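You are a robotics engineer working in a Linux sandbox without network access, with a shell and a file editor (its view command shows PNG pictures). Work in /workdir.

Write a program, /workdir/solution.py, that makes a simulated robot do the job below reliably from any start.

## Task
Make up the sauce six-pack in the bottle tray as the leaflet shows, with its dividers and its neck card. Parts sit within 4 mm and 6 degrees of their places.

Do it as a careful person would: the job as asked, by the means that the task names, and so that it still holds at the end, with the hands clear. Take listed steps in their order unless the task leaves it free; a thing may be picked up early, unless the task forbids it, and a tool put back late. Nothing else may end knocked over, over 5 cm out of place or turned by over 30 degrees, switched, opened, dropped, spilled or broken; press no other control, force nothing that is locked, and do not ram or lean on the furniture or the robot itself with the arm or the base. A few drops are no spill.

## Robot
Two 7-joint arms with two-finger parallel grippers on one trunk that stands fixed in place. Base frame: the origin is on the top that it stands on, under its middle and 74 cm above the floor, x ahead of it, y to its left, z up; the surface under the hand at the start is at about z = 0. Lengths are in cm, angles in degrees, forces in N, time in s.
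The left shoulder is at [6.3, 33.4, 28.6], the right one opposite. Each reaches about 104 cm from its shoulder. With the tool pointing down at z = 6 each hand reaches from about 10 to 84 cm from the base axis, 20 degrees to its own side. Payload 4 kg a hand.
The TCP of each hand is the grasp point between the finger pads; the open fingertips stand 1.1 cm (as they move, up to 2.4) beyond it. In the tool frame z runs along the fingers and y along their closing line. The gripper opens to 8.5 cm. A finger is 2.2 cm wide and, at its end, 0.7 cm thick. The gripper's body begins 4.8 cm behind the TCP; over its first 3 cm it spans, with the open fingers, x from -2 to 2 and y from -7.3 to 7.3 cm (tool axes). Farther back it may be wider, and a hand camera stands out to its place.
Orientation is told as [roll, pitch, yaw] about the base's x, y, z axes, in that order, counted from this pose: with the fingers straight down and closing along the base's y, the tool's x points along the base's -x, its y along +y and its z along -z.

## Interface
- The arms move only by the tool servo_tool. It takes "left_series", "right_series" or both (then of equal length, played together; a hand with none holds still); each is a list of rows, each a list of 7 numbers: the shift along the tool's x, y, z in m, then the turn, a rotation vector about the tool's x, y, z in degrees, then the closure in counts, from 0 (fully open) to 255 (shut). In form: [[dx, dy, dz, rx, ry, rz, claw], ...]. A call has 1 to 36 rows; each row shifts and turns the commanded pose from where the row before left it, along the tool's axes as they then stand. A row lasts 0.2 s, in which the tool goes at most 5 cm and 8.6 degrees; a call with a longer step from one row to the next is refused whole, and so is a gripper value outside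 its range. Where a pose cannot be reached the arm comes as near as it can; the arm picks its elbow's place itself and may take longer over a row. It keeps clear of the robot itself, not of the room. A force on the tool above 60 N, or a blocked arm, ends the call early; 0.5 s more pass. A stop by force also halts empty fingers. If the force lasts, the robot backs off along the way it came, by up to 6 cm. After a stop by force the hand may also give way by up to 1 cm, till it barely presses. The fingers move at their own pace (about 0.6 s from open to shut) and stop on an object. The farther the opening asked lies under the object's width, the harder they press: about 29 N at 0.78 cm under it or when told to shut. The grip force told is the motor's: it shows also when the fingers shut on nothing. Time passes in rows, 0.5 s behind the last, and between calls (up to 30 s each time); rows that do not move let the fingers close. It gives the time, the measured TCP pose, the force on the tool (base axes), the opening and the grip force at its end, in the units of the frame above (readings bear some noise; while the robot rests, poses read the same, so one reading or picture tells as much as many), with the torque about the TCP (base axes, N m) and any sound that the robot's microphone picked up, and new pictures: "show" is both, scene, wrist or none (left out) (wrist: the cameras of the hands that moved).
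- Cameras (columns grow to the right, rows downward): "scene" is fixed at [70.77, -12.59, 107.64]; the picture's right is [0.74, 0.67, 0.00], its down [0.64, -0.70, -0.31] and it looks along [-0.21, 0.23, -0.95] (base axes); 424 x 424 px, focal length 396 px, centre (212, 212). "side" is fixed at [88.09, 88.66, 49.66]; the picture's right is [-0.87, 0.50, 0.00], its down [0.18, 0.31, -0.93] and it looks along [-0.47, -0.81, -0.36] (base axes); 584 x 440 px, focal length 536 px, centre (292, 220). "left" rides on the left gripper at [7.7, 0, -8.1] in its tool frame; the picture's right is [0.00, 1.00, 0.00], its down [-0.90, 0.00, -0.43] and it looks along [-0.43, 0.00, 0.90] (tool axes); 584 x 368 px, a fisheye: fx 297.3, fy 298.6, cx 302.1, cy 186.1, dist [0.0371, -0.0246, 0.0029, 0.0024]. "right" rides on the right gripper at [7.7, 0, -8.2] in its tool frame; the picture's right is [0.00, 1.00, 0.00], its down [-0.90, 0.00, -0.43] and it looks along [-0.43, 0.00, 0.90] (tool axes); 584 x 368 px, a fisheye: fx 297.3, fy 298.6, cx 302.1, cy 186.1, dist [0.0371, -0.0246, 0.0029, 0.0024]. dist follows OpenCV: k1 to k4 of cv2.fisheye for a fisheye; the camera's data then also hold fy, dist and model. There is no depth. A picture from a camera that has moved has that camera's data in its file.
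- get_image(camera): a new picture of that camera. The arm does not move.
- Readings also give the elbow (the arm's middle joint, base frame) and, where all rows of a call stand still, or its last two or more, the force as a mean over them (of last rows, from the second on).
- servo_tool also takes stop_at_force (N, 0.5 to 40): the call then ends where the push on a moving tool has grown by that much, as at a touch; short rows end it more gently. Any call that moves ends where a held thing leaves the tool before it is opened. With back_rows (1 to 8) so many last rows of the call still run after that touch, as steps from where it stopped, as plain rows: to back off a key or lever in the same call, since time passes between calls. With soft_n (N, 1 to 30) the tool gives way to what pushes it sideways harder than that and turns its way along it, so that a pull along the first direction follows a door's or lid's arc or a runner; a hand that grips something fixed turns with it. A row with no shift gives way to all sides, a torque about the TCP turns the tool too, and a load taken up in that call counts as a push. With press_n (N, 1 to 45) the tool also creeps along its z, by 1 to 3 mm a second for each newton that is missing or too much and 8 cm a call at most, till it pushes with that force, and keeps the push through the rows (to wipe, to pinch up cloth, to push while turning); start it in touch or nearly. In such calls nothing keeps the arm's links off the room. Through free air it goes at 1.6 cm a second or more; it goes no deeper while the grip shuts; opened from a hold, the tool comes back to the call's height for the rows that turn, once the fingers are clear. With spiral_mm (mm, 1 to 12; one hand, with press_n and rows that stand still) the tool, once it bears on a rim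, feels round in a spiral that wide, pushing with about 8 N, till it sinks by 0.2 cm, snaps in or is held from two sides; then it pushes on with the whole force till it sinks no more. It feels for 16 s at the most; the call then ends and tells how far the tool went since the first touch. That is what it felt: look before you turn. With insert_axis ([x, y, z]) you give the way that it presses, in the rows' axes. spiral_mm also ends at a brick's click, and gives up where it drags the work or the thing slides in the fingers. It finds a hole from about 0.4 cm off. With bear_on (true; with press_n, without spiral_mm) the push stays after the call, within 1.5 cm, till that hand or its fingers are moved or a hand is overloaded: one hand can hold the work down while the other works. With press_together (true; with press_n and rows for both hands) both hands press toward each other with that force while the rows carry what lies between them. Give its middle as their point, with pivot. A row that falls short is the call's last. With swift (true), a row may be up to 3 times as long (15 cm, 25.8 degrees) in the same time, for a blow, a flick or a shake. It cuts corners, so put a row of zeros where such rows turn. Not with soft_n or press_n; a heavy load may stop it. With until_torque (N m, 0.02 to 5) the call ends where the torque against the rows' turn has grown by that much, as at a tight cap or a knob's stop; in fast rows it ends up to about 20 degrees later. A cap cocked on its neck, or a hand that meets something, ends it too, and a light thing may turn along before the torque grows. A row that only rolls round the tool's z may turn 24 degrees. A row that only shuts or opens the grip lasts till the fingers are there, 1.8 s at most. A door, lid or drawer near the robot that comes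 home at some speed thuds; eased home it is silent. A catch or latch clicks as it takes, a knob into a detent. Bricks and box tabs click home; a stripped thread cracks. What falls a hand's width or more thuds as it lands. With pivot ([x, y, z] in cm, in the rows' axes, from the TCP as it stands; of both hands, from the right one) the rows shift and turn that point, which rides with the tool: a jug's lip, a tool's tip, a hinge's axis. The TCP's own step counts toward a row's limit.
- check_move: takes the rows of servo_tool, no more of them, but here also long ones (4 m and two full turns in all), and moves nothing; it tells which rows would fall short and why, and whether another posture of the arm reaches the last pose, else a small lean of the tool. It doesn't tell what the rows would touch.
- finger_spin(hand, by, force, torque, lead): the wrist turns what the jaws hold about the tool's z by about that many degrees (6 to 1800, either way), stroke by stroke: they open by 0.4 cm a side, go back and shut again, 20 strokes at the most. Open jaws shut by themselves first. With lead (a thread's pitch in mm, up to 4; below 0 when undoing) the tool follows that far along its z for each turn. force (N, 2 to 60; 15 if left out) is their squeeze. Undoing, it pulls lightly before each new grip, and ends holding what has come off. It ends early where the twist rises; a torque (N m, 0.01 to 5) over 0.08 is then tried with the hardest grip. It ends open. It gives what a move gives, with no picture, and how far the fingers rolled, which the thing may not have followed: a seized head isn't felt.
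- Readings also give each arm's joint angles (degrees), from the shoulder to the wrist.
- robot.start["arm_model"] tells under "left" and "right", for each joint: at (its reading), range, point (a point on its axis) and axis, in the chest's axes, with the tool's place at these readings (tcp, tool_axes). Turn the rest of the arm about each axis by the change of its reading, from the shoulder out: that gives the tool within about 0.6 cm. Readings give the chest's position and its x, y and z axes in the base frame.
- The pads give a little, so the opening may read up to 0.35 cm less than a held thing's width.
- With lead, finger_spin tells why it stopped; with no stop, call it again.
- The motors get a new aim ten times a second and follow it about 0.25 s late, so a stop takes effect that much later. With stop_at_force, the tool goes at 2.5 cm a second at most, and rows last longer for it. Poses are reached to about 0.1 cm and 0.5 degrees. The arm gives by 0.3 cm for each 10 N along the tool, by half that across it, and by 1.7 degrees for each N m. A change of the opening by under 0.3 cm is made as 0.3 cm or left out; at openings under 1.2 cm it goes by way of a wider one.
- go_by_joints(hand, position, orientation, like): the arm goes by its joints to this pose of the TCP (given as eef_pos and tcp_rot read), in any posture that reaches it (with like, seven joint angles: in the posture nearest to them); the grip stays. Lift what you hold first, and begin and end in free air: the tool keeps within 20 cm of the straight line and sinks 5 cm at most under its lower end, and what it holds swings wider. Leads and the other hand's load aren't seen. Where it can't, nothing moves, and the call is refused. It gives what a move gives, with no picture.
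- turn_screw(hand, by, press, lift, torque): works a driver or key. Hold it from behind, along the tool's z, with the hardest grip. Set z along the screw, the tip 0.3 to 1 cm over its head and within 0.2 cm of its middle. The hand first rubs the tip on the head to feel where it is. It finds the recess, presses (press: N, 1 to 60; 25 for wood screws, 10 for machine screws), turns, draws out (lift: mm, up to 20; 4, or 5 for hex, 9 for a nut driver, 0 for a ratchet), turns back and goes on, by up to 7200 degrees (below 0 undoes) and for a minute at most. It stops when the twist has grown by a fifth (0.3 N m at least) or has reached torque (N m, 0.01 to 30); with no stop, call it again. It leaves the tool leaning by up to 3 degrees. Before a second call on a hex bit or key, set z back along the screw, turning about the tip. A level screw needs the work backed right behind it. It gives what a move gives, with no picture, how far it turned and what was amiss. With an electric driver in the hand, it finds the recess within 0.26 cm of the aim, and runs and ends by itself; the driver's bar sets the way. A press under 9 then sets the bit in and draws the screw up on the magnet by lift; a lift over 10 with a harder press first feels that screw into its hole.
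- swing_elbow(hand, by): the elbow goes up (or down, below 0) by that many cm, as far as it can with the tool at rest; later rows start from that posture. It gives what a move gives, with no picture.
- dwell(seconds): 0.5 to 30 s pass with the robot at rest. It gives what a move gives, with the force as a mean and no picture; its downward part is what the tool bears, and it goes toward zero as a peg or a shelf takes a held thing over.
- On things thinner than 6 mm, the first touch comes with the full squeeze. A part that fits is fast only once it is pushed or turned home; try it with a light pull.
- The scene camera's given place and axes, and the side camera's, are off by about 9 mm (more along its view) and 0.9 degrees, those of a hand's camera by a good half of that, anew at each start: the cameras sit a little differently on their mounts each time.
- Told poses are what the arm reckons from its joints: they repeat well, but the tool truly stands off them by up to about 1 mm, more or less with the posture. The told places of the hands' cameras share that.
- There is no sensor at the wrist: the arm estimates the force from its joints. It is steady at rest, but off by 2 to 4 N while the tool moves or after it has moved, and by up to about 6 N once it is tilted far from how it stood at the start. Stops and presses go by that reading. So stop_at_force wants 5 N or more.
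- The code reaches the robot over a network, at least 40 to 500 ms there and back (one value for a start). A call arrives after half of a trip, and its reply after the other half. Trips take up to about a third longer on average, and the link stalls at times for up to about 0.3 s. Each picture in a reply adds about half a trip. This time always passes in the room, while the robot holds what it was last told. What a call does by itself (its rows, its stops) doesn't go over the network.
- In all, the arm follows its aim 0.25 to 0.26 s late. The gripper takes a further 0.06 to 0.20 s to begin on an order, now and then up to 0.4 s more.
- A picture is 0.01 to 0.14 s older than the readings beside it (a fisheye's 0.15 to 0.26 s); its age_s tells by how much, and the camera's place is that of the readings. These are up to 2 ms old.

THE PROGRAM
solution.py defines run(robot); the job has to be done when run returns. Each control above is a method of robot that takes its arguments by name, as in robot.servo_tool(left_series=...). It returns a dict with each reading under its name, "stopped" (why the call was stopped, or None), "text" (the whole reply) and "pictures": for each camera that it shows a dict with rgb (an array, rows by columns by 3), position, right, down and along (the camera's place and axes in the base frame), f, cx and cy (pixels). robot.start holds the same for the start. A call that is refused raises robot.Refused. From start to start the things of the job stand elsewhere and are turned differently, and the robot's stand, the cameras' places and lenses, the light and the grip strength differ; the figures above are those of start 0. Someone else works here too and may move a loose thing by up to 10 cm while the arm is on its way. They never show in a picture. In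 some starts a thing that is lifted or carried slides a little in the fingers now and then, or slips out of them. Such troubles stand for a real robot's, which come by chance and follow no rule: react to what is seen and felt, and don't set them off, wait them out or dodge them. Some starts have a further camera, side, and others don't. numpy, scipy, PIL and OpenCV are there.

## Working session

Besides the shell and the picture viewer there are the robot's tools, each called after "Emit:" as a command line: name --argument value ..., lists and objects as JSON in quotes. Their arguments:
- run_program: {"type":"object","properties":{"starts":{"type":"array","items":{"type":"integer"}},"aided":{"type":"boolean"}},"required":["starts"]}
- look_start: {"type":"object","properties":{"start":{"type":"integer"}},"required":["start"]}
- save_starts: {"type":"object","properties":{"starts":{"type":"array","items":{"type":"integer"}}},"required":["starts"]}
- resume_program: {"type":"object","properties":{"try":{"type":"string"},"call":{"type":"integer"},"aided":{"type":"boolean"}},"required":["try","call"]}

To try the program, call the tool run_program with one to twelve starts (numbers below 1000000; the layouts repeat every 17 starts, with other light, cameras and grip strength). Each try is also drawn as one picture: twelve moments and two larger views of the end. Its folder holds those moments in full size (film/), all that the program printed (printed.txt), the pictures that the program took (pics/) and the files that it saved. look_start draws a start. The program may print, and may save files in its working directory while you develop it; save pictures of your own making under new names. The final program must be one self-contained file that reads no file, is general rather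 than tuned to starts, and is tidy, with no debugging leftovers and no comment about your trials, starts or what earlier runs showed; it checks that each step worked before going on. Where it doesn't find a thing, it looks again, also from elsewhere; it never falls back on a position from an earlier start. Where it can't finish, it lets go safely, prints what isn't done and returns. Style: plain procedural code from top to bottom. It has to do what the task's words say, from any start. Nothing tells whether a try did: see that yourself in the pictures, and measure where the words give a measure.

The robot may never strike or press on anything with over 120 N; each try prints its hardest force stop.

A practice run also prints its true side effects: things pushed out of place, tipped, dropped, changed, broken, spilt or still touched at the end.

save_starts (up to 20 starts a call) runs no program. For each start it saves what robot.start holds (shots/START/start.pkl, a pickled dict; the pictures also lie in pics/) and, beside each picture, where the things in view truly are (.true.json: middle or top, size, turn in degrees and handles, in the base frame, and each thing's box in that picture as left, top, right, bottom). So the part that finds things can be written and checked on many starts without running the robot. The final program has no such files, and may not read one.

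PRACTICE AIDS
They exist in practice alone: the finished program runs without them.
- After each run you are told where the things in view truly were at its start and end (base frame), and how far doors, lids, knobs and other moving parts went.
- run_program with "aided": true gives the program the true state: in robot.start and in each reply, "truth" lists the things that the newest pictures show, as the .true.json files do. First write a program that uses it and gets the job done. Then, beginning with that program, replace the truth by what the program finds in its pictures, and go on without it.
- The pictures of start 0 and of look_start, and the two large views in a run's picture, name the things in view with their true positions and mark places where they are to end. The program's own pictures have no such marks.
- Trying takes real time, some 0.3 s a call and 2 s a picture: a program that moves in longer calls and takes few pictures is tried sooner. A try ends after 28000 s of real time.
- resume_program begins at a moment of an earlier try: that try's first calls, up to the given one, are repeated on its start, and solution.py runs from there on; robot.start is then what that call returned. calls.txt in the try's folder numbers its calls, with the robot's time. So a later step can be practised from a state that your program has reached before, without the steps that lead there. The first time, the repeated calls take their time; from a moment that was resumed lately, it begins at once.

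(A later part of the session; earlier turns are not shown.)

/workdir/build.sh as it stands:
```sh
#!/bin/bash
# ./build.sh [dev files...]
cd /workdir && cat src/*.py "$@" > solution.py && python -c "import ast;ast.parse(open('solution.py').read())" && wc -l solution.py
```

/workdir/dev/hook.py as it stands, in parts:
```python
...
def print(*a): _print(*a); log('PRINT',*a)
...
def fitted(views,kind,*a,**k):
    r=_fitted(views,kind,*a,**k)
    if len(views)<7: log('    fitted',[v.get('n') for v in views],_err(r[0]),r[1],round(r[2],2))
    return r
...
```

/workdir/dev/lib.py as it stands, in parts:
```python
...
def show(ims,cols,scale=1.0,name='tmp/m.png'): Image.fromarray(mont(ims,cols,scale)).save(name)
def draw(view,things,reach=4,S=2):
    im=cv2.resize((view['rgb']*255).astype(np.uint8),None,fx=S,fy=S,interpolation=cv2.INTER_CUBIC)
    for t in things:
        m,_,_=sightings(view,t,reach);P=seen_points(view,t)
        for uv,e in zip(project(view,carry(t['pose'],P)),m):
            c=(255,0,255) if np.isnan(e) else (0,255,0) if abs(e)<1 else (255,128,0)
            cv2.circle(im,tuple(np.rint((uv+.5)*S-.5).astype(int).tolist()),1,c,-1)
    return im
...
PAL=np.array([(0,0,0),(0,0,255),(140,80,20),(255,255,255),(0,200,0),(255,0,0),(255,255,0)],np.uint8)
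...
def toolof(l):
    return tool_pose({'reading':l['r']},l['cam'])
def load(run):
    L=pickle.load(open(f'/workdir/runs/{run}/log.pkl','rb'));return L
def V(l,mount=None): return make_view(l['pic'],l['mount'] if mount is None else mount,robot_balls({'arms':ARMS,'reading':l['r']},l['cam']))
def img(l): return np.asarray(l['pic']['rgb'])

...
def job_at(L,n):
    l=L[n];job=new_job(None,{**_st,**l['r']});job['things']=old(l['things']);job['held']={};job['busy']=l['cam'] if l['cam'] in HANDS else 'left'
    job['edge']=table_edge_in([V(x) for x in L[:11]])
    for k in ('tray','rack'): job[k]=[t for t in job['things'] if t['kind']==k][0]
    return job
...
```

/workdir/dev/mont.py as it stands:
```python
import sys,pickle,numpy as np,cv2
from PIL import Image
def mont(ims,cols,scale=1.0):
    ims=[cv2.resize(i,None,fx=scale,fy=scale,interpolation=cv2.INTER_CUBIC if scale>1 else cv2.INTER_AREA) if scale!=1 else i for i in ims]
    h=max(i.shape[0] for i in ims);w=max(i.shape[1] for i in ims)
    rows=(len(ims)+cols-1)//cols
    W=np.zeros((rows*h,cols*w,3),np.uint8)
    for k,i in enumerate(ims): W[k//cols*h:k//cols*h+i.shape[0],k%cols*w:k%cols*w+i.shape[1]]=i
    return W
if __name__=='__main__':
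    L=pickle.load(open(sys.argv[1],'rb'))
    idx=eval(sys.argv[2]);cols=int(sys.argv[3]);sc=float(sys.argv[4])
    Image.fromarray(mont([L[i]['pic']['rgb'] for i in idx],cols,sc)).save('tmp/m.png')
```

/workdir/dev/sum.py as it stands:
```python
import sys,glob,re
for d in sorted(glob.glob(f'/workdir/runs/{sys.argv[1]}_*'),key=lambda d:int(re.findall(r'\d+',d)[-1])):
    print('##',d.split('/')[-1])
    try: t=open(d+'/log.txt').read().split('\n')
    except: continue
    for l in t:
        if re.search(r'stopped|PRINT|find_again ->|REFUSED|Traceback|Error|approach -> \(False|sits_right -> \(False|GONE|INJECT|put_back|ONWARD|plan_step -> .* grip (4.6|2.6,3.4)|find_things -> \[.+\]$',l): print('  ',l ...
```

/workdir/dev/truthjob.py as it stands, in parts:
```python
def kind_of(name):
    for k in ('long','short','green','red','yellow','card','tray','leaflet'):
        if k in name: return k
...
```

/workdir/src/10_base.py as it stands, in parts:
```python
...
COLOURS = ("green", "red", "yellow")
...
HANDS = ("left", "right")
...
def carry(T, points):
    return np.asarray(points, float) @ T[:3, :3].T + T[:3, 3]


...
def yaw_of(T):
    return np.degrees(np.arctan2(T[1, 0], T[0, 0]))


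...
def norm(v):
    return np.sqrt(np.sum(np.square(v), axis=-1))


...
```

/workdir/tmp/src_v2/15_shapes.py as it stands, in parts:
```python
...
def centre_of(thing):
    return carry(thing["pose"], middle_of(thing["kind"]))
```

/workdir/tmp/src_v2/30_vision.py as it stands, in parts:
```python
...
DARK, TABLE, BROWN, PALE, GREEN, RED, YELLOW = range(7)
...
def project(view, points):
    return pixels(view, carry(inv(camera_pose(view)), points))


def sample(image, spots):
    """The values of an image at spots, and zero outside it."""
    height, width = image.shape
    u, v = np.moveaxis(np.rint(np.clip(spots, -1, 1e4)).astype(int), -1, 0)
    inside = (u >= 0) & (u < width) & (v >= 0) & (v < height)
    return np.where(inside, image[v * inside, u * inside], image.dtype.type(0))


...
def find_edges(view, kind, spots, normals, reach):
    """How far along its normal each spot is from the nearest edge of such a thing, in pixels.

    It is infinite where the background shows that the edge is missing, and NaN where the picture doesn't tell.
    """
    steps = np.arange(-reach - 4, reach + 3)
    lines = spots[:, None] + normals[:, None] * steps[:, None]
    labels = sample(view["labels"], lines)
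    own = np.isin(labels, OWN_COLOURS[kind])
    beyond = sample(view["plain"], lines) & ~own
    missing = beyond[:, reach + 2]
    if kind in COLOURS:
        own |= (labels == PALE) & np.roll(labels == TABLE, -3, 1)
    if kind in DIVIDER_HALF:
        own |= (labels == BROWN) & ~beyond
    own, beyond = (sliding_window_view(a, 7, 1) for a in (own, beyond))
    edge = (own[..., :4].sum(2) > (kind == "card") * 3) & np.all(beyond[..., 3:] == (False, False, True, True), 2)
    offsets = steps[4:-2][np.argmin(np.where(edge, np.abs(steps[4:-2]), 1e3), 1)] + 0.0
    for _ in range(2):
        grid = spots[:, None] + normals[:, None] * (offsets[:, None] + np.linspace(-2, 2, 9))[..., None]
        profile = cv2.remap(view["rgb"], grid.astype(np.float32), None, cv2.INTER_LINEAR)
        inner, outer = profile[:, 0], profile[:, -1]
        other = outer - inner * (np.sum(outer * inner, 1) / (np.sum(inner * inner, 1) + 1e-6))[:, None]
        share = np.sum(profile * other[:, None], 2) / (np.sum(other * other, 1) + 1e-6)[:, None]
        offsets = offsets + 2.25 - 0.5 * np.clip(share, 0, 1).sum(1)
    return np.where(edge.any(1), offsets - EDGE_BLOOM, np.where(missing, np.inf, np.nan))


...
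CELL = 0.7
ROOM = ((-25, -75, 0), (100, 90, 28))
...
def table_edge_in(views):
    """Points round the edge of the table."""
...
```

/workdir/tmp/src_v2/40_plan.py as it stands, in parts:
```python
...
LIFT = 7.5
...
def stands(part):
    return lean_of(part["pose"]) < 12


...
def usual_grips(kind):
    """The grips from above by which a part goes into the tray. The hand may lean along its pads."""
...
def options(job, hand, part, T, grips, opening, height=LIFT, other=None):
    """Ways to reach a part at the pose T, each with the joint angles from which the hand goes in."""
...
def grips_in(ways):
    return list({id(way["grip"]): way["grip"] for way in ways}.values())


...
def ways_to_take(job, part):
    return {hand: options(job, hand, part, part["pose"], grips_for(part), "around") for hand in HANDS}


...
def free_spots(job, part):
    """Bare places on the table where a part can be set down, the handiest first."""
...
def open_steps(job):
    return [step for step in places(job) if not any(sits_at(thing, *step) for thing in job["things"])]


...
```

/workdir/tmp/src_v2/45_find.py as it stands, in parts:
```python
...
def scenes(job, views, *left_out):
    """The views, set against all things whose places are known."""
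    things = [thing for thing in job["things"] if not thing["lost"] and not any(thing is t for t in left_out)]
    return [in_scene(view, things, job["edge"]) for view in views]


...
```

```bash
cd /workdir && ./build.sh dev/hook.py && ls runs | tail -30 && python dev/sum.py 013 170 | head -150
```

```text
1958 solution.py
009_start3
009_start4
009_start5
010_start0
011_start0
011_start17
012_start11
012_start12
012_start15
012_start16
012_start19
012_start2
012_start20
012_start21
012_start3
012_start5
013_start100
013_start101
013_start102
013_start103
013_start104
013_start105
013_start106
013_start107
013_start108
013_start109
013_start110
013_start111
014_start111
015_start111
## 013_start100
   [ 452.7 c240] PRINT The six-pack is made up.
## 013_start101
   [ 125.4 c52]   stopped go_by_joints stopped (left hand): the held thing left the tool
   [ 128.7 c52] PRINT Trouble: the left arm did not arrive (stopped (left hand): the held thing left the tool).
   [ 148.8 c67] find_again -> long at [23.67 29.23  4.55] yaw -2.6 lean 91 err [0.07 0.03 0.05] dyaw -0.6 tilt 91 (5.7s)
   [ 180.4 c82] PRINT Trouble: no arm can bring the long divider to its place.
   [ 197.6 c94] find_again -> long at [23.67 29.21  4.51] yaw -2.6 lean 91 err [0.07 0.01 0.01] dyaw -0.6 tilt 91 (5.1s)
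   [ 197.6 c94] PRINT Trouble: no arm can bring the long divider to its place.
   [ 216.4 c106] find_again -> long at [23.68 29.23  4.5 ] yaw -2.6 lean 91 err [ 0.08  0.03 -0.  ] dyaw -0.6 tilt 91 (5.2s)
   [ 216.4 c106] PRINT Trouble: no arm can bring the long divider to its place.
   [ 232.8 c110] PRINT Not in place: long divider, short divider, short divider, green bottle, green bottle, red bottle, red bottle, yellow bottle, yellow bottle, neck card.
## 013_start102
   [ 466.0 c249] PRINT The six-pack is made up.
## 013_start103
   [ 253.7 c106]   GONE [38, 39, 40] card at [ 34.5  -15.72   3.2 ] yaw 132.4 lean 0 err [-8.4  -3.82 -0.  ] dyaw -1.6 tilt 0 (55.11577733540593, 113.49839983913625)
   [ 253.7 c106] approach -> (False, 'green at [53.02 29.71  6.45] yaw -4.9 lean 0 err [-0.08  0.21 -0.05] dyaw 0.0 tilt 0') (0.6s)
   [ 280.7 c118] find_again -> card at [ 42.87 -11.95   3.2 ] yaw -46.1 lean 0 err [-0.03 -0.05  0.  ] dyaw -0.1 tilt 0 (4.2s)
   [ 559.9 c252] PRINT The six-pack is made up.
## 013_start104
   [ 236.5 c112]   stopped servo_tool stopped in row 4 (left hand): the held thing left the tool
   [ 237.9 c112] PRINT Trouble: the green bottle is not in the hand.
   [ 269.1 c127] find_again -> green at [25.22 -6.49  6.45] yaw 0.1 lean 0 err [ 0.12  0.01 -0.05] dyaw 0.0 tilt 0 (4.0s)
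   [ 419.8 c210]   stopped go_by_joints stopped (right hand): the held thing left the tool
   [ 421.6 c210] PRINT Trouble: the right arm did not arrive (stopped (right hand): the held thing left the tool).
   [ 448.0 c226] find_again -> yellow at [20.92  8.01  2.3 ] yaw 97.0 lean 90 err [0.02 0.01 0.  ] dyaw 0.0 tilt 90 (3.2s)
   [ 448.0 c226] plan_step -> right cost 11.1 grip 4.6,7.0 lean 55 to [ 20. -10.   0.] lean 0 | yellow at [20.92  8.01  2.3 ] yaw 97.0 lean 90 err [0.02 0.01 0.  ] dyaw 0.0 
   [ 482.1 c240]   stopped go_by_joints stopped (right hand): the held thing left the tool
   [ 487.0 c240] PRINT Trouble: the right arm did not arrive (stopped (right hand): the held thing left the tool).
   [ 516.9 c255] find_again -> yellow at [ 32.35 -15.49   2.3 ] yaw 37.2 lean 90 err [ 0.15 -0.09 -0.  ] dyaw 0.0 tilt 90 (2.9s)
   [ 516.9 c255] plan_step -> left cost 13.1 grip 4.6,7.0 lean 55 to [ 30. -15.   0.] lean 0 | yellow at [ 32.35 -15.49   2.3 ] yaw 37.2 lean 90 err [ 0.15 -0.09 -0.  ] dyaw
   [ 557.7 c271]   stopped servo_tool stopped in row 4 (left hand): the held thing left the tool
   [ 559.1 c271] PRINT Trouble: the yellow bottle is not in the hand.
   [ 587.3 c287] find_again -> yellow at [ 34.24 -15.86   2.3 ] yaw 37.1 lean 90 err [ 0.14 -0.06 -0.  ] dyaw 0.0 tilt 90 (3.1s)
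   [ 587.3 c287] plan_step -> left cost 12.0 grip 4.6,7.0 lean 55 to [25.  0.  0.] lean 0 | yellow at [ 34.24 -15.86   2.3 ] yaw 37.1 lean 90 err [ 0.14 -0.06 -0.  ] dyaw 0.
   [ 687.0 c335]   stopped servo_tool stopped in row 4 (right hand): the held thing left the tool
   [ 688.6 c335] PRINT Trouble: the yellow bottle is not in the hand.
   [ 725.7 c350] find_again -> yellow at [41.37 26.39  5.96] yaw 105.9 lean 46 err [-0.03  0.09 -0.04] dyaw 0.0 tilt 47 (3.2s)
   [ 725.7 c350] plan_step -> right cost 7.7 grip 4.6,7.0 lean 45 to [25.  0.  0.] lean 0 | yellow at [41.37 26.39  5.96] yaw 105.9 lean 46 err [-0.03  0.09 -0.04] dyaw 0.0 
   [ 925.1 c439] PRINT The six-pack is made up.
## 013_start105
   [ 546.3 c274] PRINT The six-pack is made up.
## 013_start106
   [ 323.5 c179]   stopped servo_tool stopped in row 4 (left hand): the held thing left the tool
   [ 324.7 c179] PRINT Trouble: the yellow bottle is not in the hand.
   [ 350.8 c194] find_again -> yellow at [ 49.73 -10.33   6.45] yaw -2.9 lean 0 err [ 0.13 -0.03 -0.05] dyaw 0.0 tilt 0 (3.0s)
   [ 466.6 c259] PRINT The six-pack is made up.
## 013_start107
   [ 207.7 c109]   stopped servo_tool stopped in row 4 (left hand): the held thing left the tool
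   [ 209.0 c109] PRINT Trouble: the green bottle is not in the hand.
   [ 231.6 c125] find_again -> green at [11.03 11.23  6.45] yaw -2.6 lean 0 err [ 0.13  0.13 -0.05] dyaw 0.0 tilt 0 (5.4s)
   [ 254.6 c134]   stopped servo_tool stopped in row 4 (left hand): the held thing left the tool
   [ 255.8 c134] PRINT Trouble: the green bottle is not in the hand.
   [ 281.5 c150] find_again -> green at [11.21 11.37  6.45] yaw -1.0 lean 0 err [ 0.11  0.17 -0.05] dyaw 0.0 tilt 0 (4.0s)
   [ 365.8 c197]   stopped go_by_joints stopped (right hand): the held thing left the tool
   [ 368.3 c197] PRINT Trouble: the right arm did not arrive (stopped (right hand): the held thing left the tool).
   [ 390.2 c212] find_again -> red at [40.55  5.2   6.45] yaw -1.6 lean 0 err [ 0.05  0.   -0.05] dyaw 0.0 tilt 0 (3.5s)
   [ 502.6 c277]   stopped servo_tool stopped in row 3 (right hand): the force on the tool changed by as much as was asked; the commanded pose now lies on the row's line, as
   [ 620.2 c334] PRINT The six-pack is made up.
## 013_start108
   [ 528.4 c300] PRINT The six-pack is made up.
## 013_start109
   [ 223.5 c92]   stopped servo_tool stopped in row 4 (left hand): the held thing left the tool
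   [ 225.1 c92] PRINT Trouble: the short divider is not in the hand.
   [ 253.9 c107] find_again -> short at [21.1  49.95  3.5 ] yaw 89.9 lean 0 err [ 0.1  -0.05  0.  ] dyaw -0.1 tilt 0 (4.1s)
   [ 332.7 c149] approach -> (False, 'green LOST at [ 6.38 23.72  6.45] yaw 4.7 lean 0 err [-0.02  0.02 -0.05] dyaw 0.0 tilt 0') (0.5s)
   [ 354.4 c161] find_again -> green at [ 6.53 23.72  6.45] yaw -1.8 lean 0 err [ 0.13  0.02 -0.05] dyaw 0.0 tilt 0 (3.7s)
   [ 365.0 c166] approach -> (False, 'green LOST at [ 6.53 23.72  6.45] yaw -1.8 lean 0 err [ 0.13  0.02 -0.05] dyaw 0.0 tilt 0') (0.6s)
   [ 386.9 c178] find_again -> green at [ 6.51 23.73  6.45] yaw -1.1 lean 0 err [ 0.11  0.03 -0.05] dyaw 0.0 tilt 0 (3.8s)
   [ 397.6 c183] approach -> (False, 'green LOST at [ 6.51 23.73  6.45] yaw -1.1 lean 0 err [ 0.11  0.03 -0.05] dyaw 0.0 tilt 0') (0.6s)
   [ 419.4 c195] find_again -> green at [ 6.51 23.72  6.45] yaw -1.2 lean 0 err [ 0.11  0.02 -0.05] dyaw 0.0 tilt 0 (3.9s)
   [ 439.0 c204]   stopped servo_tool stopped in row 4 (left hand): the held thing left the tool
   [ 440.6 c204] PRINT Trouble: the green bottle is not in the hand.
   [ 464.2 c219] find_again -> green at [ 6.87 23.55  6.45] yaw 0.8 lean 0 err [ 0.07 -0.05 -0.05] dyaw 0.0 tilt 0 (3.9s)
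   [ 474.9 c224] approach -> (False, 'green LOST at [ 6.87 23.55  6.45] yaw 0.8 lean 0 err [ 0.07 -0.05 -0.05] dyaw 0.0 tilt 0') (0.5s)
   [ 495.9 c236] find_again -> green at [ 6.87 23.56  6.45] yaw 0.4 lean 0 err [ 0.07 -0.04 -0.05] dyaw 0.0 tilt 0 (3.9s)
   [ 506.5 c241] approach -> (False, 'green LOST at [ 6.87 23.56  6.45] yaw 0.4 lean 0 err [ 0.07 -0.04 -0.05] dyaw 0.0 tilt 0') (0.5s)
   [ 527.5 c253] find_again -> green at [ 6.87 23.56  6.45] yaw 2.7 lean 0 err [ 0.07 -0.04 -0.05] dyaw 0.0 tilt 0 (3.9s)
   [ 538.1 c258] approach -> (False, 'green LOST at [ 6.87 23.56  6.45] yaw 2.7 lean 0 err [ 0.07 -0.04 -0.05] dyaw 0.0 tilt 0') (0.5s)
   [ 559.1 c270] find_again -> green at [ 6.87 23.54  6.45] yaw 2.2 lean 0 err [ 0.07 -0.06 -0.05] dyaw 0.0 tilt 0 (3.8s)
   [ 569.6 c275] approach -> (False, 'green LOST at [ 6.87 23.54  6.45] yaw 2.2 lean 0 err [ 0.07 -0.06 -0.05] dyaw 0.0 tilt 0') (0.6s)
   [ 590.7 c287] find_again -> green at [ 6.85 23.55  6.45] yaw 1.7 lean 0 err [ 0.05 -0.05 -0.05] dyaw 0.0 tilt 0 (4.0s)
   [ 601.5 c292] approach -> (False, 'green LOST at [ 6.85 23.55  6.45] yaw 1.7 lean 0 err [ 0.05 -0.05 -0.05] dyaw 0.0 tilt 0') (0.6s)
   [ 622.6 c304] find_again -> green at [ 6.88 23.55  6.45] yaw 1.8 lean 0 err [ 0.08 -0.05 -0.05] dyaw 0.0 tilt 0 (4.1s)
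   [ 633.5 c309] approach -> (False, 'green LOST at [ 6.88 23.55  6.45] yaw 1.8 lean 0 err [ 0.08 -0.05 -0.05] dyaw 0.0 tilt 0') (0.6s)
   [ 654.6 c321] find_again -> green at [ 6.87 23.55  6.45] yaw -1.5 lean 0 err [ 0.07 -0.05 -0.05] dyaw 0.0 tilt 0 (4.1s)
   [ 665.5 c326] approach -> (False, 'green LOST at [ 6.87 23.55  6.45] yaw -1.5 lean 0 err [ 0.07 -0.05 -0.05] dyaw 0.0 tilt 0') (0.6s)
   [ 690.6 c338] find_again -> green at [ 6.81 23.56  6.45] yaw 0.8 lean 0 err [ 0.01 -0.04 -0.05] dyaw 0.0 tilt 0 (4.0s)
   [ 702.6 c343] approach -> (False, 'green LOST at [ 6.81 23.56  6.45] yaw 0.8 lean 0 err [ 0.01 -0.04 -0.05] dyaw 0.0 tilt 0') (0.6s)
   [ 727.6 c355] find_again -> green at [ 6.82 23.56  6.45] yaw 0.4 lean 0 err [ 0.02 -0.04 -0.05] dyaw 0.0 tilt 0 (4.2s)
   [ 739.7 c360] approach -> (False, 'green LOST at [ 6.82 23.56  6.45] yaw 0.4 lean 0 err [ 0.02 -0.04 -0.05] dyaw 0.0 tilt 0') (0.6s)
   [ 764.9 c372] find_again -> green at [ 6.83 23.56  6.45] yaw 1.3 lean 0 err [ 0.03 -0.04 -0.05] dyaw 0.0 tilt 0 (4.1s)
   [ 776.9 c377] approach -> (False, 'green LOST at [ 6.83 23.56  6.45] yaw 1.3 lean 0 err [ 0.03 -0.04 -0.05] dyaw 0.0 tilt 0') (0.6s)
   [ 802.0 c389] find_again -> green at [ 6.81 23.54  6.45] yaw 2.0 lean 0 err [ 0.01 -0.06 -0.05] dyaw 0.0 tilt 0 (4.2s)
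   [ 814.2 c394] approach -> (False, 'green LOST at [ 6.81 23.54  6.45] yaw 2.0 lean 0 err [ 0.01 -0.06 -0.05] dyaw 0.0 tilt 0') (0.6s)
   [ 839.4 c406] find_again -> green at [ 6.84 23.54  6.45] yaw -2.1 lean 0 err [ 0.04 -0.06 -0.05] dyaw 0.0 tilt 0 (4.2s)
   [ 851.5 c411] approach -> (False, 'green at [ 7.31 22.85  6.45] yaw -5.3 lean 0 err [ 0.51 -0.75 -0.05] dyaw 0.0 tilt 0') (0.6s)
   [ 857.2 c416] approach -> (False, 'green at [ 6.74 23.53  6.45] yaw -2.0 lean 0 err [-0.06 -0.07 -0.05] dyaw 0.0 tilt 0') (0.6s)
   [ 862.9 c421] approach -> (False, 'green at [ 7.26 22.83  6.45] yaw -7.0 lean 0 err [ 0.46 -0.77 -0.05] dyaw 0.0 tilt 0') (0.6s)
   [ 868.6 c426] approach -> (False, 'green at [ 6.72 23.55  6.45] yaw -9.2 lean 0 err [-0.08 -0.05 -0.05] dyaw 0.0 tilt 0') (0.6s)
   [ 933.3 c456]   stopped servo_tool stopped in row 4 (right hand): the held thing left the tool
   [ 935.1 c456] PRINT Trouble: the red bottle is not in the hand.
   [ 961.4 c471] find_again -> red at [35.65 31.73  2.3 ] yaw -89.4 lean 90 err [0.05 0.03 0.  ] dyaw 0.0 tilt 90 (4.1s)
   [1007.9 c489] PRINT Trouble: no arm can bring the red bottle to its place.
   [1035.9 c502] find_again -> red at [35.63 31.77  2.3 ] yaw -90.1 lean 90 err [0.03 0.07 0.  ] dyaw 0.0 tilt 90 (3.9s)
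   [1035.9 c502] PRINT Trouble: no arm can bring the red bottle to its place.
   [1072.3 c514] find_again -> red at [35.63 31.75  2.3 ] yaw -89.8 lean 90 err [0.03 0.05 0.  ] dyaw 0.0 tilt 90 (3.8s)
   [1072.3 c514] PRINT Trouble: no arm can bring the red bottle to its place.
   [1090.5 c519] PRINT Not in place: red bottle, yellow bottle, yellow bottle, neck card.
## 013_start110
   [ 513.2 c275] PRINT The six-pack is made up.
## 013_start111
   [ 219.2 c115] PRINT Trouble: the green bottle is not in the hand.
   [ 246.5 c130] find_again -> green at [19.67 23.01  2.3 ] yaw -46.9 lean 90 err [-0.23  0.11  0.  ] dyaw 0.0 tilt 90 (4.3s)
   [ 246.5 c130] plan_step -> left cost 21.3 grip 4.6,5.6 lean 115 to [29.56 14.56  2.3 ] lean 90 | green at [19.67 23.01  2.3 ] yaw -46.9 lean 90 err [-0.23  0.11  0.  ] dy
   [ 301.4 c149] plan_step -> left cost 11.0 grip 4.6,7.0 lean 55 to [25. 10.  0.] lean 0 | green at [25.  10.   2.3] yaw 45.0 lean 90 err [-0.1 -0.4  0. ] dyaw 0.0 tilt 90 
   [ 337.3 c167]   stopped servo_tool stopped in row 3 (left hand): the force on the tool changed by as much as was asked; the commanded pose now lies on the row's line, as 
   [ 453.1 c243]   stopped servo_tool stopped in row 4 (left hand): the held thing left the tool
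   [ 454.3 c243] PRINT Trouble: the yellow bottle is not in the hand.
   [ 484.5 c258] find_again -> yellow at [13.12  0.08  6.45] yaw 2.1 lean 0 err [-0.18  0.18 -0.05] dyaw 0.0 tilt 0 (2.9s)
   [ 499.4 c267]   stopped servo_tool stopped in row 4 (left hand): the held thing left the tool
   [ 500.8 c267] PRINT Trouble: the yellow bottle is not in the hand.
   [ 520.9 c282] find_again -> yellow at [13.27  0.16  6.45] yaw 0.0 lean 0 err [-0.13  0.16 -0.05] dyaw 0.0 tilt 0 (2.9s)
   [ 566.4 c313]   stopped servo_tool stopped in row 1 (left hand): the force on the tool changed by as much as was asked; the commanded pose now lies on the row's line, as 
   [ 569.2 c316]   stopped servo_tool stopped in row 1 (left hand): the force on the tool changed by as much as was asked; the commanded pose now lies on the row's line, as 
   [ 572.2 c319]   stopped servo_tool stopped in row 1 (left hand): the force on the tool changed by as much as was asked; the commanded pose now lies on the row's line, as 
   [ 575.0 c322]   stopped servo_tool stopped in row 1 (left hand): the force on the tool changed by as much as was asked; the commanded pose now lies on the row's line, as 
   [ 578.0 c325]   stopped servo_tool stopped in row 1 (left hand): the force on the tool changed by as much as was asked; the commanded pose now lies on the row's line, as 
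   [ 580.9 c328]   stopped servo_tool stopped in row 1 (left hand): the force on the tool changed by as much as was asked; the commanded pose now lies on the row's line, as 
   [ 583.8 c331]   stopped servo_tool stopped in row 1 (left hand): the force on the tool changed by as much as was asked; the commanded pose now lies on the row's line, as 
   [ 586.7 c333] PRINT Trouble: the yellow bottle does not go down into its place.
   [ 587.8 c334] put_back 
   [ 589.1 c336]   stopped go_by_joints stopped (left hand): the held thing left the tool
   [ 591.6 c336] put_back TROUBLE the left arm did not arrive (stopped (left hand): the held thing left the tool)
   [ 591.6 c336] free_hands TROUBLE the left arm did not arrive (stopped (left hand): the held thing left the tool)
   [ 591.6 c336] PRINT Trouble: the left arm did not arrive (stopped (left hand): the held thing left the tool).
   [ 611.5 c351] find_again -> yellow at [15.76 10.02  2.3 ] yaw 9.6 lean 90 err [-0.24  0.12 -0.  ] dyaw 0.0 tilt 90 (3.2s)
   [ 611.5 c351] plan_step -> right cost 15.0 grip 4.6,7.0 lean 55 to [15.  5.  0.] lean 0 | yellow at [15.76 10.02  2.3 ] yaw 9.6 lean 90 err [-0.24  0.12 -0.  ] dyaw 0.0 t
   [ 832.0 c462] PRINT The six-pack is made up.
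```

```bash
cd /workdir && cat > tmp/i.py <<'EOF'
exec(open('dev/lib.py').read())
run=sys.argv[1];call=int(sys.argv[2])
L=load(run)
ls=[l for l in L if call-14<=l['call']<=call]
print([(l['call'],l['cam'],l['tag']) for l in ls])
show([img(l) for l in ls][:6],3)
S=pickle.load(open(f'runs/{run}/states.pkl','rb'));print(list(S))
EOF
OMP_NUM_THREADS=1 python tmp/i.py 013_start101 94; cat dev/truthjob.py
```

```text
[(86, 'left', 'find_again'), (88, 'left', 'find_again'), (90, 'left', 'find_again'), (92, 'left', 'find_again'), (93, 'scene', 'find_again'), (94, 'side', 'find_again')]
[39, 52, 57, 67, 82, 84, 94, 96, 106]
def kind_of(name):
    for k in ('long','short','green','red','yellow','card','tray','leaflet'):
        if k in name: return k
def things_from(truth):
    out=[]
    for t in truth:
        out.append({'lost':False,'kind':kind_of(t['name']),'pose':frame(t['centre'][0],t['centre'][1],t['foot_top_z'][0],t['yaw'])})
    tray=[t for t in out if t['kind']=='tray']
    if tray: out.append({'lost':False,'kind':'rack','pose':tray[0]['pose']@frame(-25,5)})
    return out
def new_job(robot,start):
    job={'robot':robot,'reading':start,'arms':{h:arm_model(start,h) for h in HANDS},'claw':{h:0 for h in HANDS},'busy':None}
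    job['fixed']=fixed_solids(job['arms']);job['aim']={h:tool_pose(job,h) for h in HANDS}
    return job
```

View /workdir/tmp/m.png

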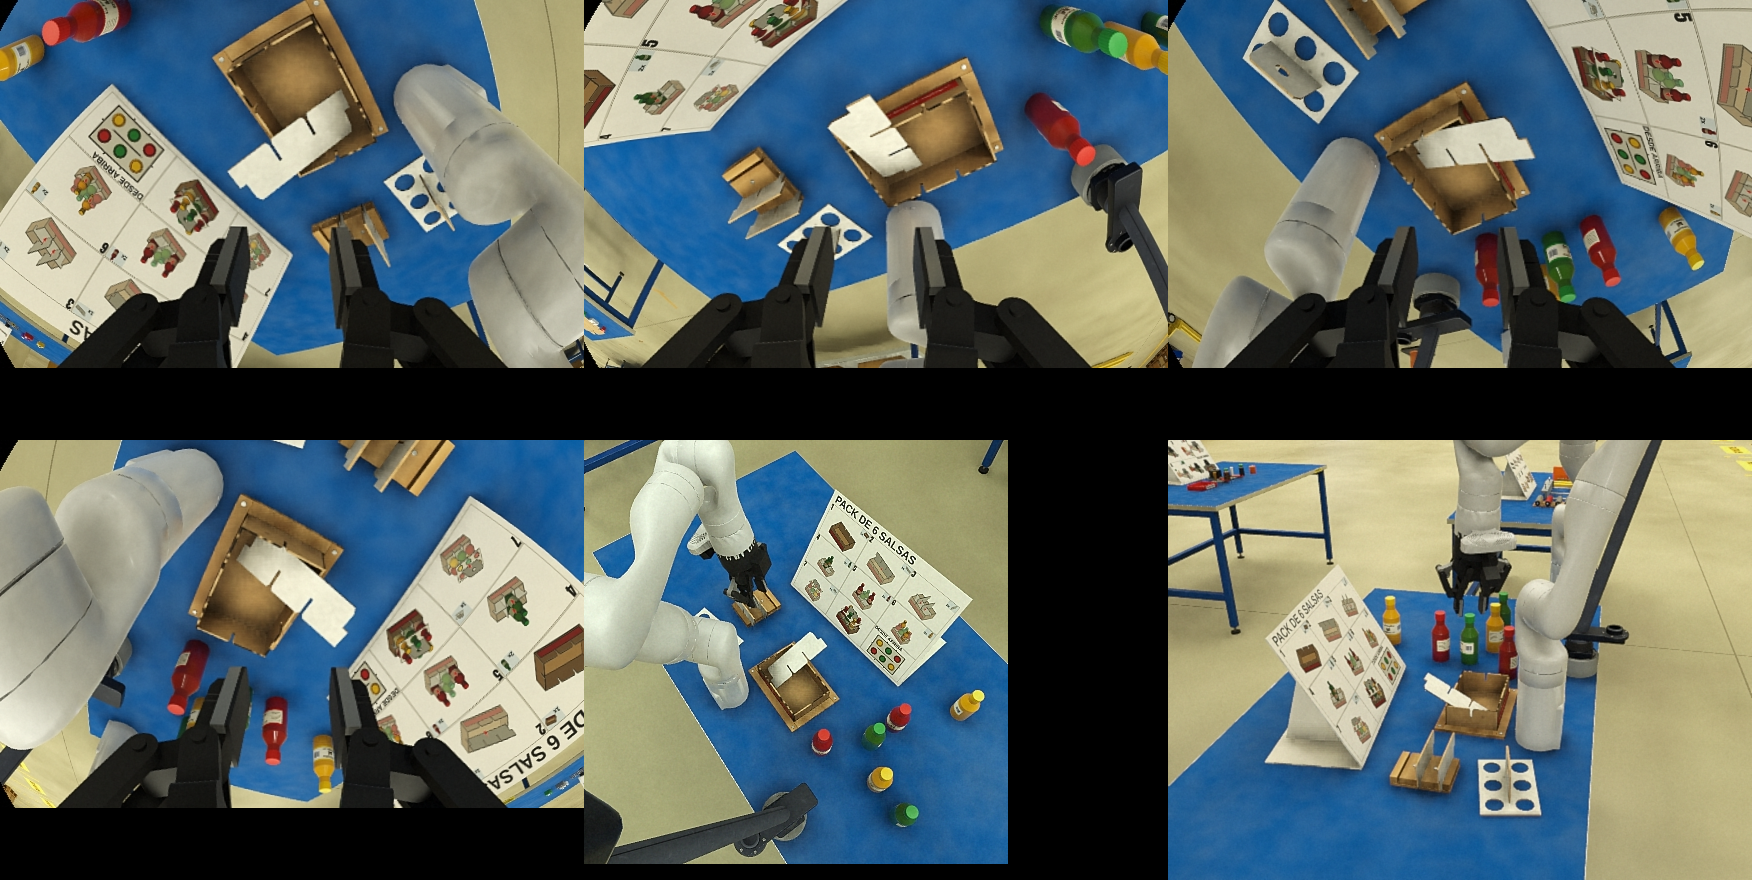

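```bash
cd /workdir && cat >> dev/lib.py <<'EOF'
def state_at(run,call):
    S=pickle.load(open(f'/workdir/runs/{run}/states.pkl','rb'));L=load(run)
    job=S[call][0];l=[l for l in L if l['call']<=call][-1]
    job['reading']={**_st,**l['r']};job['robot']=None
    return job,L
EOF
cat > tmp/j.py <<'EOF'
exec(open('dev/sim.py').read())
job,L=state_at('013_start101',94)
kind,place=open_steps(job)[0]
part=[p for p in job['things'] if p['kind']=='long'][0];part['lost']=False
print(part['pose'])
for t in job['things']: print(t['kind'],t['pose'][:3,3],round(yaw_of(t['pose'])))
takes=ways_to_take(job,part)
for h in HANDS:
    print(h,len(takes[h]))
    for g in grips_in(takes[h]):
        ws=[w for w in takes[h] if w['grip'] is g];print('  ',g['width'],g['around'],g['tool'][:3,3],g['tool'][:3,2],len(ws),min(w['cost'] for w in ws))
print({h:len(options(job,h,part,place,usual_grips('long'),'release')) for h in HANDS})
print(free_spots(job,part))
EOF
OMP_NUM_THREADS=1 python tmp/j.py
```

```text
[[ 0.88 -0.47 -0.03 23.77]
 [-0.04 -0.   -1.   32.11]
 [ 0.47  0.88 -0.02  4.57]
 [ 0.    0.    0.    1.  ]]
tray [20.01 24.97  0.  ] 90
leaflet [49.3  30.94  0.  ] -84
card [ 9.65 49.75  0.  ] 103
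green [27.05  1.95  0.  ] 1
green [ 21.28 -15.18   0.  ] 0
red [16.26  7.82  0.  ] 0
red [34.56  1.99  0.  ] 1
yellow [22.02 -6.48  0.  ] -5
yellow [50.16 -5.21  0.  ] 90
rack [24.85 50.27  0.  ] 90
long [23.77 32.11  4.57] -3
short [24.98 50.02  0.6 ] 91
short [21.04 50.02  0.6 ] 90
left 0
right 0
{'left': 35, 'right': 178}
[array([[  0.,  -1.,   0.,  40.],
       [  1.,   0.,   0., -20.],
       [  0.,   0.,   1.,   0.],
       [  0.,   0.,   0.,   1.]]), array([[  0.,  -1.,   0.,  30.],
       [  1.,   0.,   0., -30.],
       [  0.,   0.,   1.,   0.],
       [  0.,   0.,   0.,   1.]]), array([[  0.,  -1.,   0.,  50.],
       [  1.,   0.,   0., -20.],
       [  0.,   0.,   1.,   0.],
       [  0.,   0.,   0.,   1.]]), array([[  0.,  -1.,   0.,  40.],
       [  1.,   0.,   0., -30.],
       [  0.,   0.,   1.,   0.],
       [  0.,   0.,   0.,   1.]]), array([[  0.,  -1.,   0.,  50.],
       [  1.,   0.,   0., -30.],
       [  0.,   0.,   1.,   0.],
       [  0.,   0.,   0.,   1.]])]
```

```bash
cd /workdir && grep -n "fitted \[[0-9]*\] \(green\|red\|yellow\)" runs/01[23]_*/log.txt | awk '{print $(NF-1)}' | sort -n | uniq -c | awk '{printf "%s:%s ", $2,$1}'; echo; cat > tmp/k.py <<'EOF'
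exec(open('dev/lib.py').read())
L=load('013_start109')
ns=[i for i,l in enumerate(L) if l['tag']=='approach' and l['cam'] in HANDS and l['call'] in (147,148,409,410,414,415,419,420)]
print(ns,[L[n]['call'] for n in ns])
ims=[]
for n in ns[:3]:
    job=job_at(L,n);v=V(L[n]);part=min([t for t in job['things'] if t['kind']=='green'],key=lambda t:norm(centre_of(t)-(6.5,23.7,6)))
    s=scenes(job,[v],part)[0];ims+=[draw(s,[part],7,2)[:560,300:900],cv2.resize(PAL[s['labels']]//2+127*s['plain'][...,None].astype(np.uint8),None,fx=2,fy=2,interpolation=0)[:560,300:900]]
show(ims[:4],2)
EOF
OMP_NUM_THREADS=1 python tmp/k.py
```

```text
7:1 8:5 9:1 10:2 11:4 12:1 13:1 15:2 17:2 20:2 21:1 22:1 23:2 24:1 26:1 27:1 29:1 30:4 31:1 34:2 35:3 37:1 38:2 39:2 40:2 41:5 42:5 43:4 44:10 45:16 46:13 47:13 48:5 49:11 50:13 51:5 52:3 53:2 54:6 55:2 56:1 58:1 59:4 61:2 62:3 63:4 66:1 69:1 
[53, 188, 191, 194] [147, 409, 414, 419]
```

View /workdir/tmp/m.png

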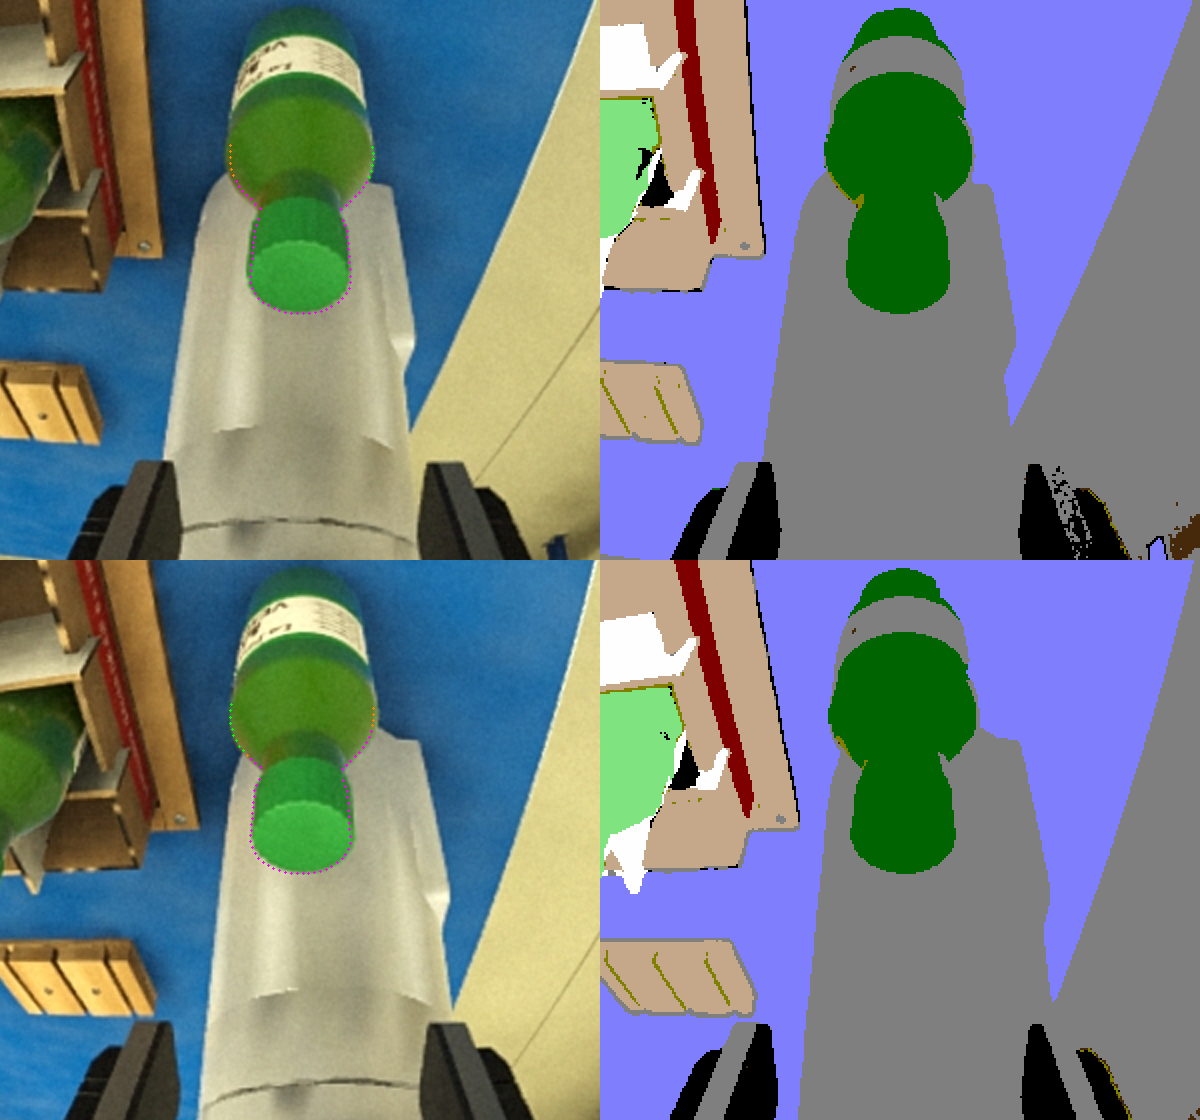

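```bash
cd /workdir && cat > tmp/l.py <<'EOF'
exec(open('dev/lib.py').read())
import os
# regression of the refit in approach on standing bottles
cache='tmp/approach_views.pkl'
if not os.path.exists(cache):
    D=[]
    for d in sorted(glob.glob('runs/01[23]_*')):
        L=load(d.split('/')[-1]);edge=table_edge_in([V(x) for x in L[:11]])
        for n,l in enumerate(L):
            if l['tag']=='approach' and l['cam'] in HANDS:
                T=toolof(l);p=T[:3,3]-(0,0,LIFT)
                ts=[t for t in l['things'] if t['kind'] in COLOURS and stands(t) and norm(carry(t['pose'],(0,0,11.5))-p)<1.6]
                if ts: D.append((d,n,l,edge,ts[0]))
    pickle.dump(D,open(cache,'wb'))
D=pickle.load(open(cache,'rb'));E=[]
for d,n,l,edge,part in D:
    job={'things':l['things'],'edge':edge};part['lost']=False
    tr=min([t for t in l['truth'] if kind_of(t['name'])==part['kind']],key=lambda t:norm(centre_of(part)-t['centre']))
    f,c,s=fitted(scenes(job,[V(l)],part),part['kind'],part['pose'],reaches=(14,7,3,2))
    e=(centre_of(f)-tr['centre'])[:2];E.append((*e,c,s))
    if norm(e)>.3 or c<20 or s<.55: print(d,n,part['kind'],e,c,round(s,2))
E=np.array(E);print(len(E),'rms',np.sqrt((E[:,:2]**2).mean(0)).round(3),'count',E[:,2].mean(),'share',E[:,3].mean())
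EOF
OMP_NUM_THREADS=1 python tmp/l.py | tail -32; python - <<'EOF'
p='/workdir/src/30_vision.py';s=open(p).read()
s=s.replace('''        own |= (labels == PALE) & np.roll(labels == TABLE, -3, 1)
''','''        own |= (labels == PALE) & np.roll(labels == TABLE, -3, 1)
        beyond |= (labels == PALE) & ~own
''')
s=s.replace('''    missing = beyond[:, reach + 2]
''','''    missing = beyond[:, reach + 2].copy()
''')
open(p,'w').write(s)
EOF
echo AFTER; OMP_NUM_THREADS=1 python tmp/l.py
```

```text
runs/012_start19 88 yellow [0.32 0.05] 46 0.94
runs/013_start105 71 red [ 0.09 -0.06] 22 0.5
runs/013_start108 77 green [-0.07  0.03] 17 0.55
runs/013_start109 53 green [ 0.04 -0.08] 11 0.73
runs/013_start109 62 green [0.1  0.09] 8 0.53
runs/013_start109 71 green [0.11 0.06] 8 0.53
runs/013_start109 80 green [ 0.11 -0.02] 12 0.8
runs/013_start109 89 green [0.07 0.05] 10 0.67
runs/013_start109 98 green [ 0.03 -0.01] 8 0.5
runs/013_start109 107 green [-0.02 -0.37] 11 0.65
runs/013_start109 116 green [ 0.05 -0.04] 9 0.56
runs/013_start109 125 green [ 0.06 -0.03] 10 0.62
runs/013_start109 134 green [ 0.08 -0.06] 8 0.5
runs/013_start109 143 green [ 0.59 -0.84] 13 0.42
runs/013_start109 152 green [ 0.04 -0.03] 11 0.69
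runs/013_start109 161 green [ 0.07 -0.06] 8 0.53
runs/013_start109 170 green [0.06 0.  ] 7 0.44
runs/013_start109 179 green [ 0.05 -0.1 ] 11 0.69
runs/013_start109 188 green [ 0.51 -0.75] 15 0.47
runs/013_start109 194 green [ 0.46 -0.77] 15 0.45
runs/013_start109 200 green [-0.16 -0.47] 20 0.59
runs/013_start110 71 yellow [-0.14  0.01] 17 0.55
176 rms [0.12 0.14] count 42.10227272727273 share 0.8653601608925399
AFTER
runs/012_start19 88 yellow [0.32 0.05] 46 0.94
runs/013_start105 71 red [ 0.09 -0.06] 22 0.5
runs/013_start108 77 green [-0.07  0.03] 17 0.55
runs/013_start110 71 yellow [-0.14  0.01] 17 0.55
176 rms [0.09 0.09] count 49.1875 share 0.9046880177512064
```

```bash
cd /workdir && cat > tmp/m.py <<'EOF'
exec(open('dev/lib.py').read())
ims=[]
for d in sorted(glob.glob('runs/01[23]_*'))+['runs/008_start1']:
    L=load(d.split('/')[-1]);n=min(i for i,l in enumerate(L) if l['things']) if any(l['things'] for l in L) else 11
    vs=[V(x) for x in L[:n]];edge=table_edge_in(vs)
    spots=np.stack(np.meshgrid(*[np.arange(a,b,CELL) for a,b in zip(ROOM[0],(*ROOM[1][:2],CELL))]),-1)[:,:,0]
    labels=np.array([sample(v['labels'],project(v,spots)) for v in vs])
    im=((labels==TABLE).sum(0)/np.maximum((labels!=DARK).sum(0),1)*255).astype(np.uint8);im=np.dstack([im]*3).copy()
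    cv2.polylines(im,[((edge[:,:2]-ROOM[0][:2])/CELL).astype(np.int32)],True,(255,0,0));cv2.putText(im,d.split('_')[-1][5:],(2,12),0,.4,(0,255,0))
    ims.append(im)
show(ims,8,1)
EOF
OMP_NUM_THREADS=1 python tmp/m.py; grep -h "leaflet at" runs/013_*/log.txt | grep -v fitted | grep -v GONE | head -14
```

```text
      leaflet at [46.89 32.85 13.29] yaw -93.6 lean 0 err [-0.01  0.05 -0.01] dyaw 0.4 tilt 0
      leaflet at [49.1  31.13 13.29] yaw -83.7 lean 0 err [-0.    0.23 -0.01] dyaw 0.3 tilt 0
      leaflet at [18.11  1.02 13.29] yaw 92.1 lean 0 err [-0.09  0.02 -0.01] dyaw 0.1 tilt 0
      leaflet at [22.93 24.27 13.29] yaw 40.8 lean 0 err [-0.07  0.07 -0.01] dyaw -0.2 tilt 0
      leaflet at [51.27 20.94 13.29] yaw -91.8 lean 0 err [ 0.07  0.04 -0.01] dyaw 0.2 tilt 0
      leaflet at [17.21 -2.7  13.29] yaw 93.9 lean 0 err [ 0.11 -0.1  -0.01] dyaw -0.1 tilt 0
      leaflet at [24.01 24.9  13.29] yaw 45.3 lean 0 err [ 0.01  0.1  -0.01] dyaw 0.3 tilt 0
      leaflet at [47.28 37.31 13.29] yaw -76.6 lean 0 err [ 0.08  0.31 -0.01] dyaw -0.6 tilt 0
      leaflet at [50.04  8.65 13.29] yaw -131.3 lean 0 err [ 0.04  0.25 -0.01] dyaw -0.3 tilt 0
      leaflet at [47.75 35.07 13.29] yaw -89.8 lean 0 err [ 0.05  0.17 -0.01] dyaw 0.2 tilt 0
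      leaflet at [20.13 -3.75 13.29] yaw 91.1 lean 0 err [ 0.03  0.15 -0.01] dyaw 0.1 tilt 0
      leaflet at [48.86  7.91 13.29] yaw -136.0 lean 0 err [-0.14  0.11 -0.01] dyaw 0.0 tilt 0
```

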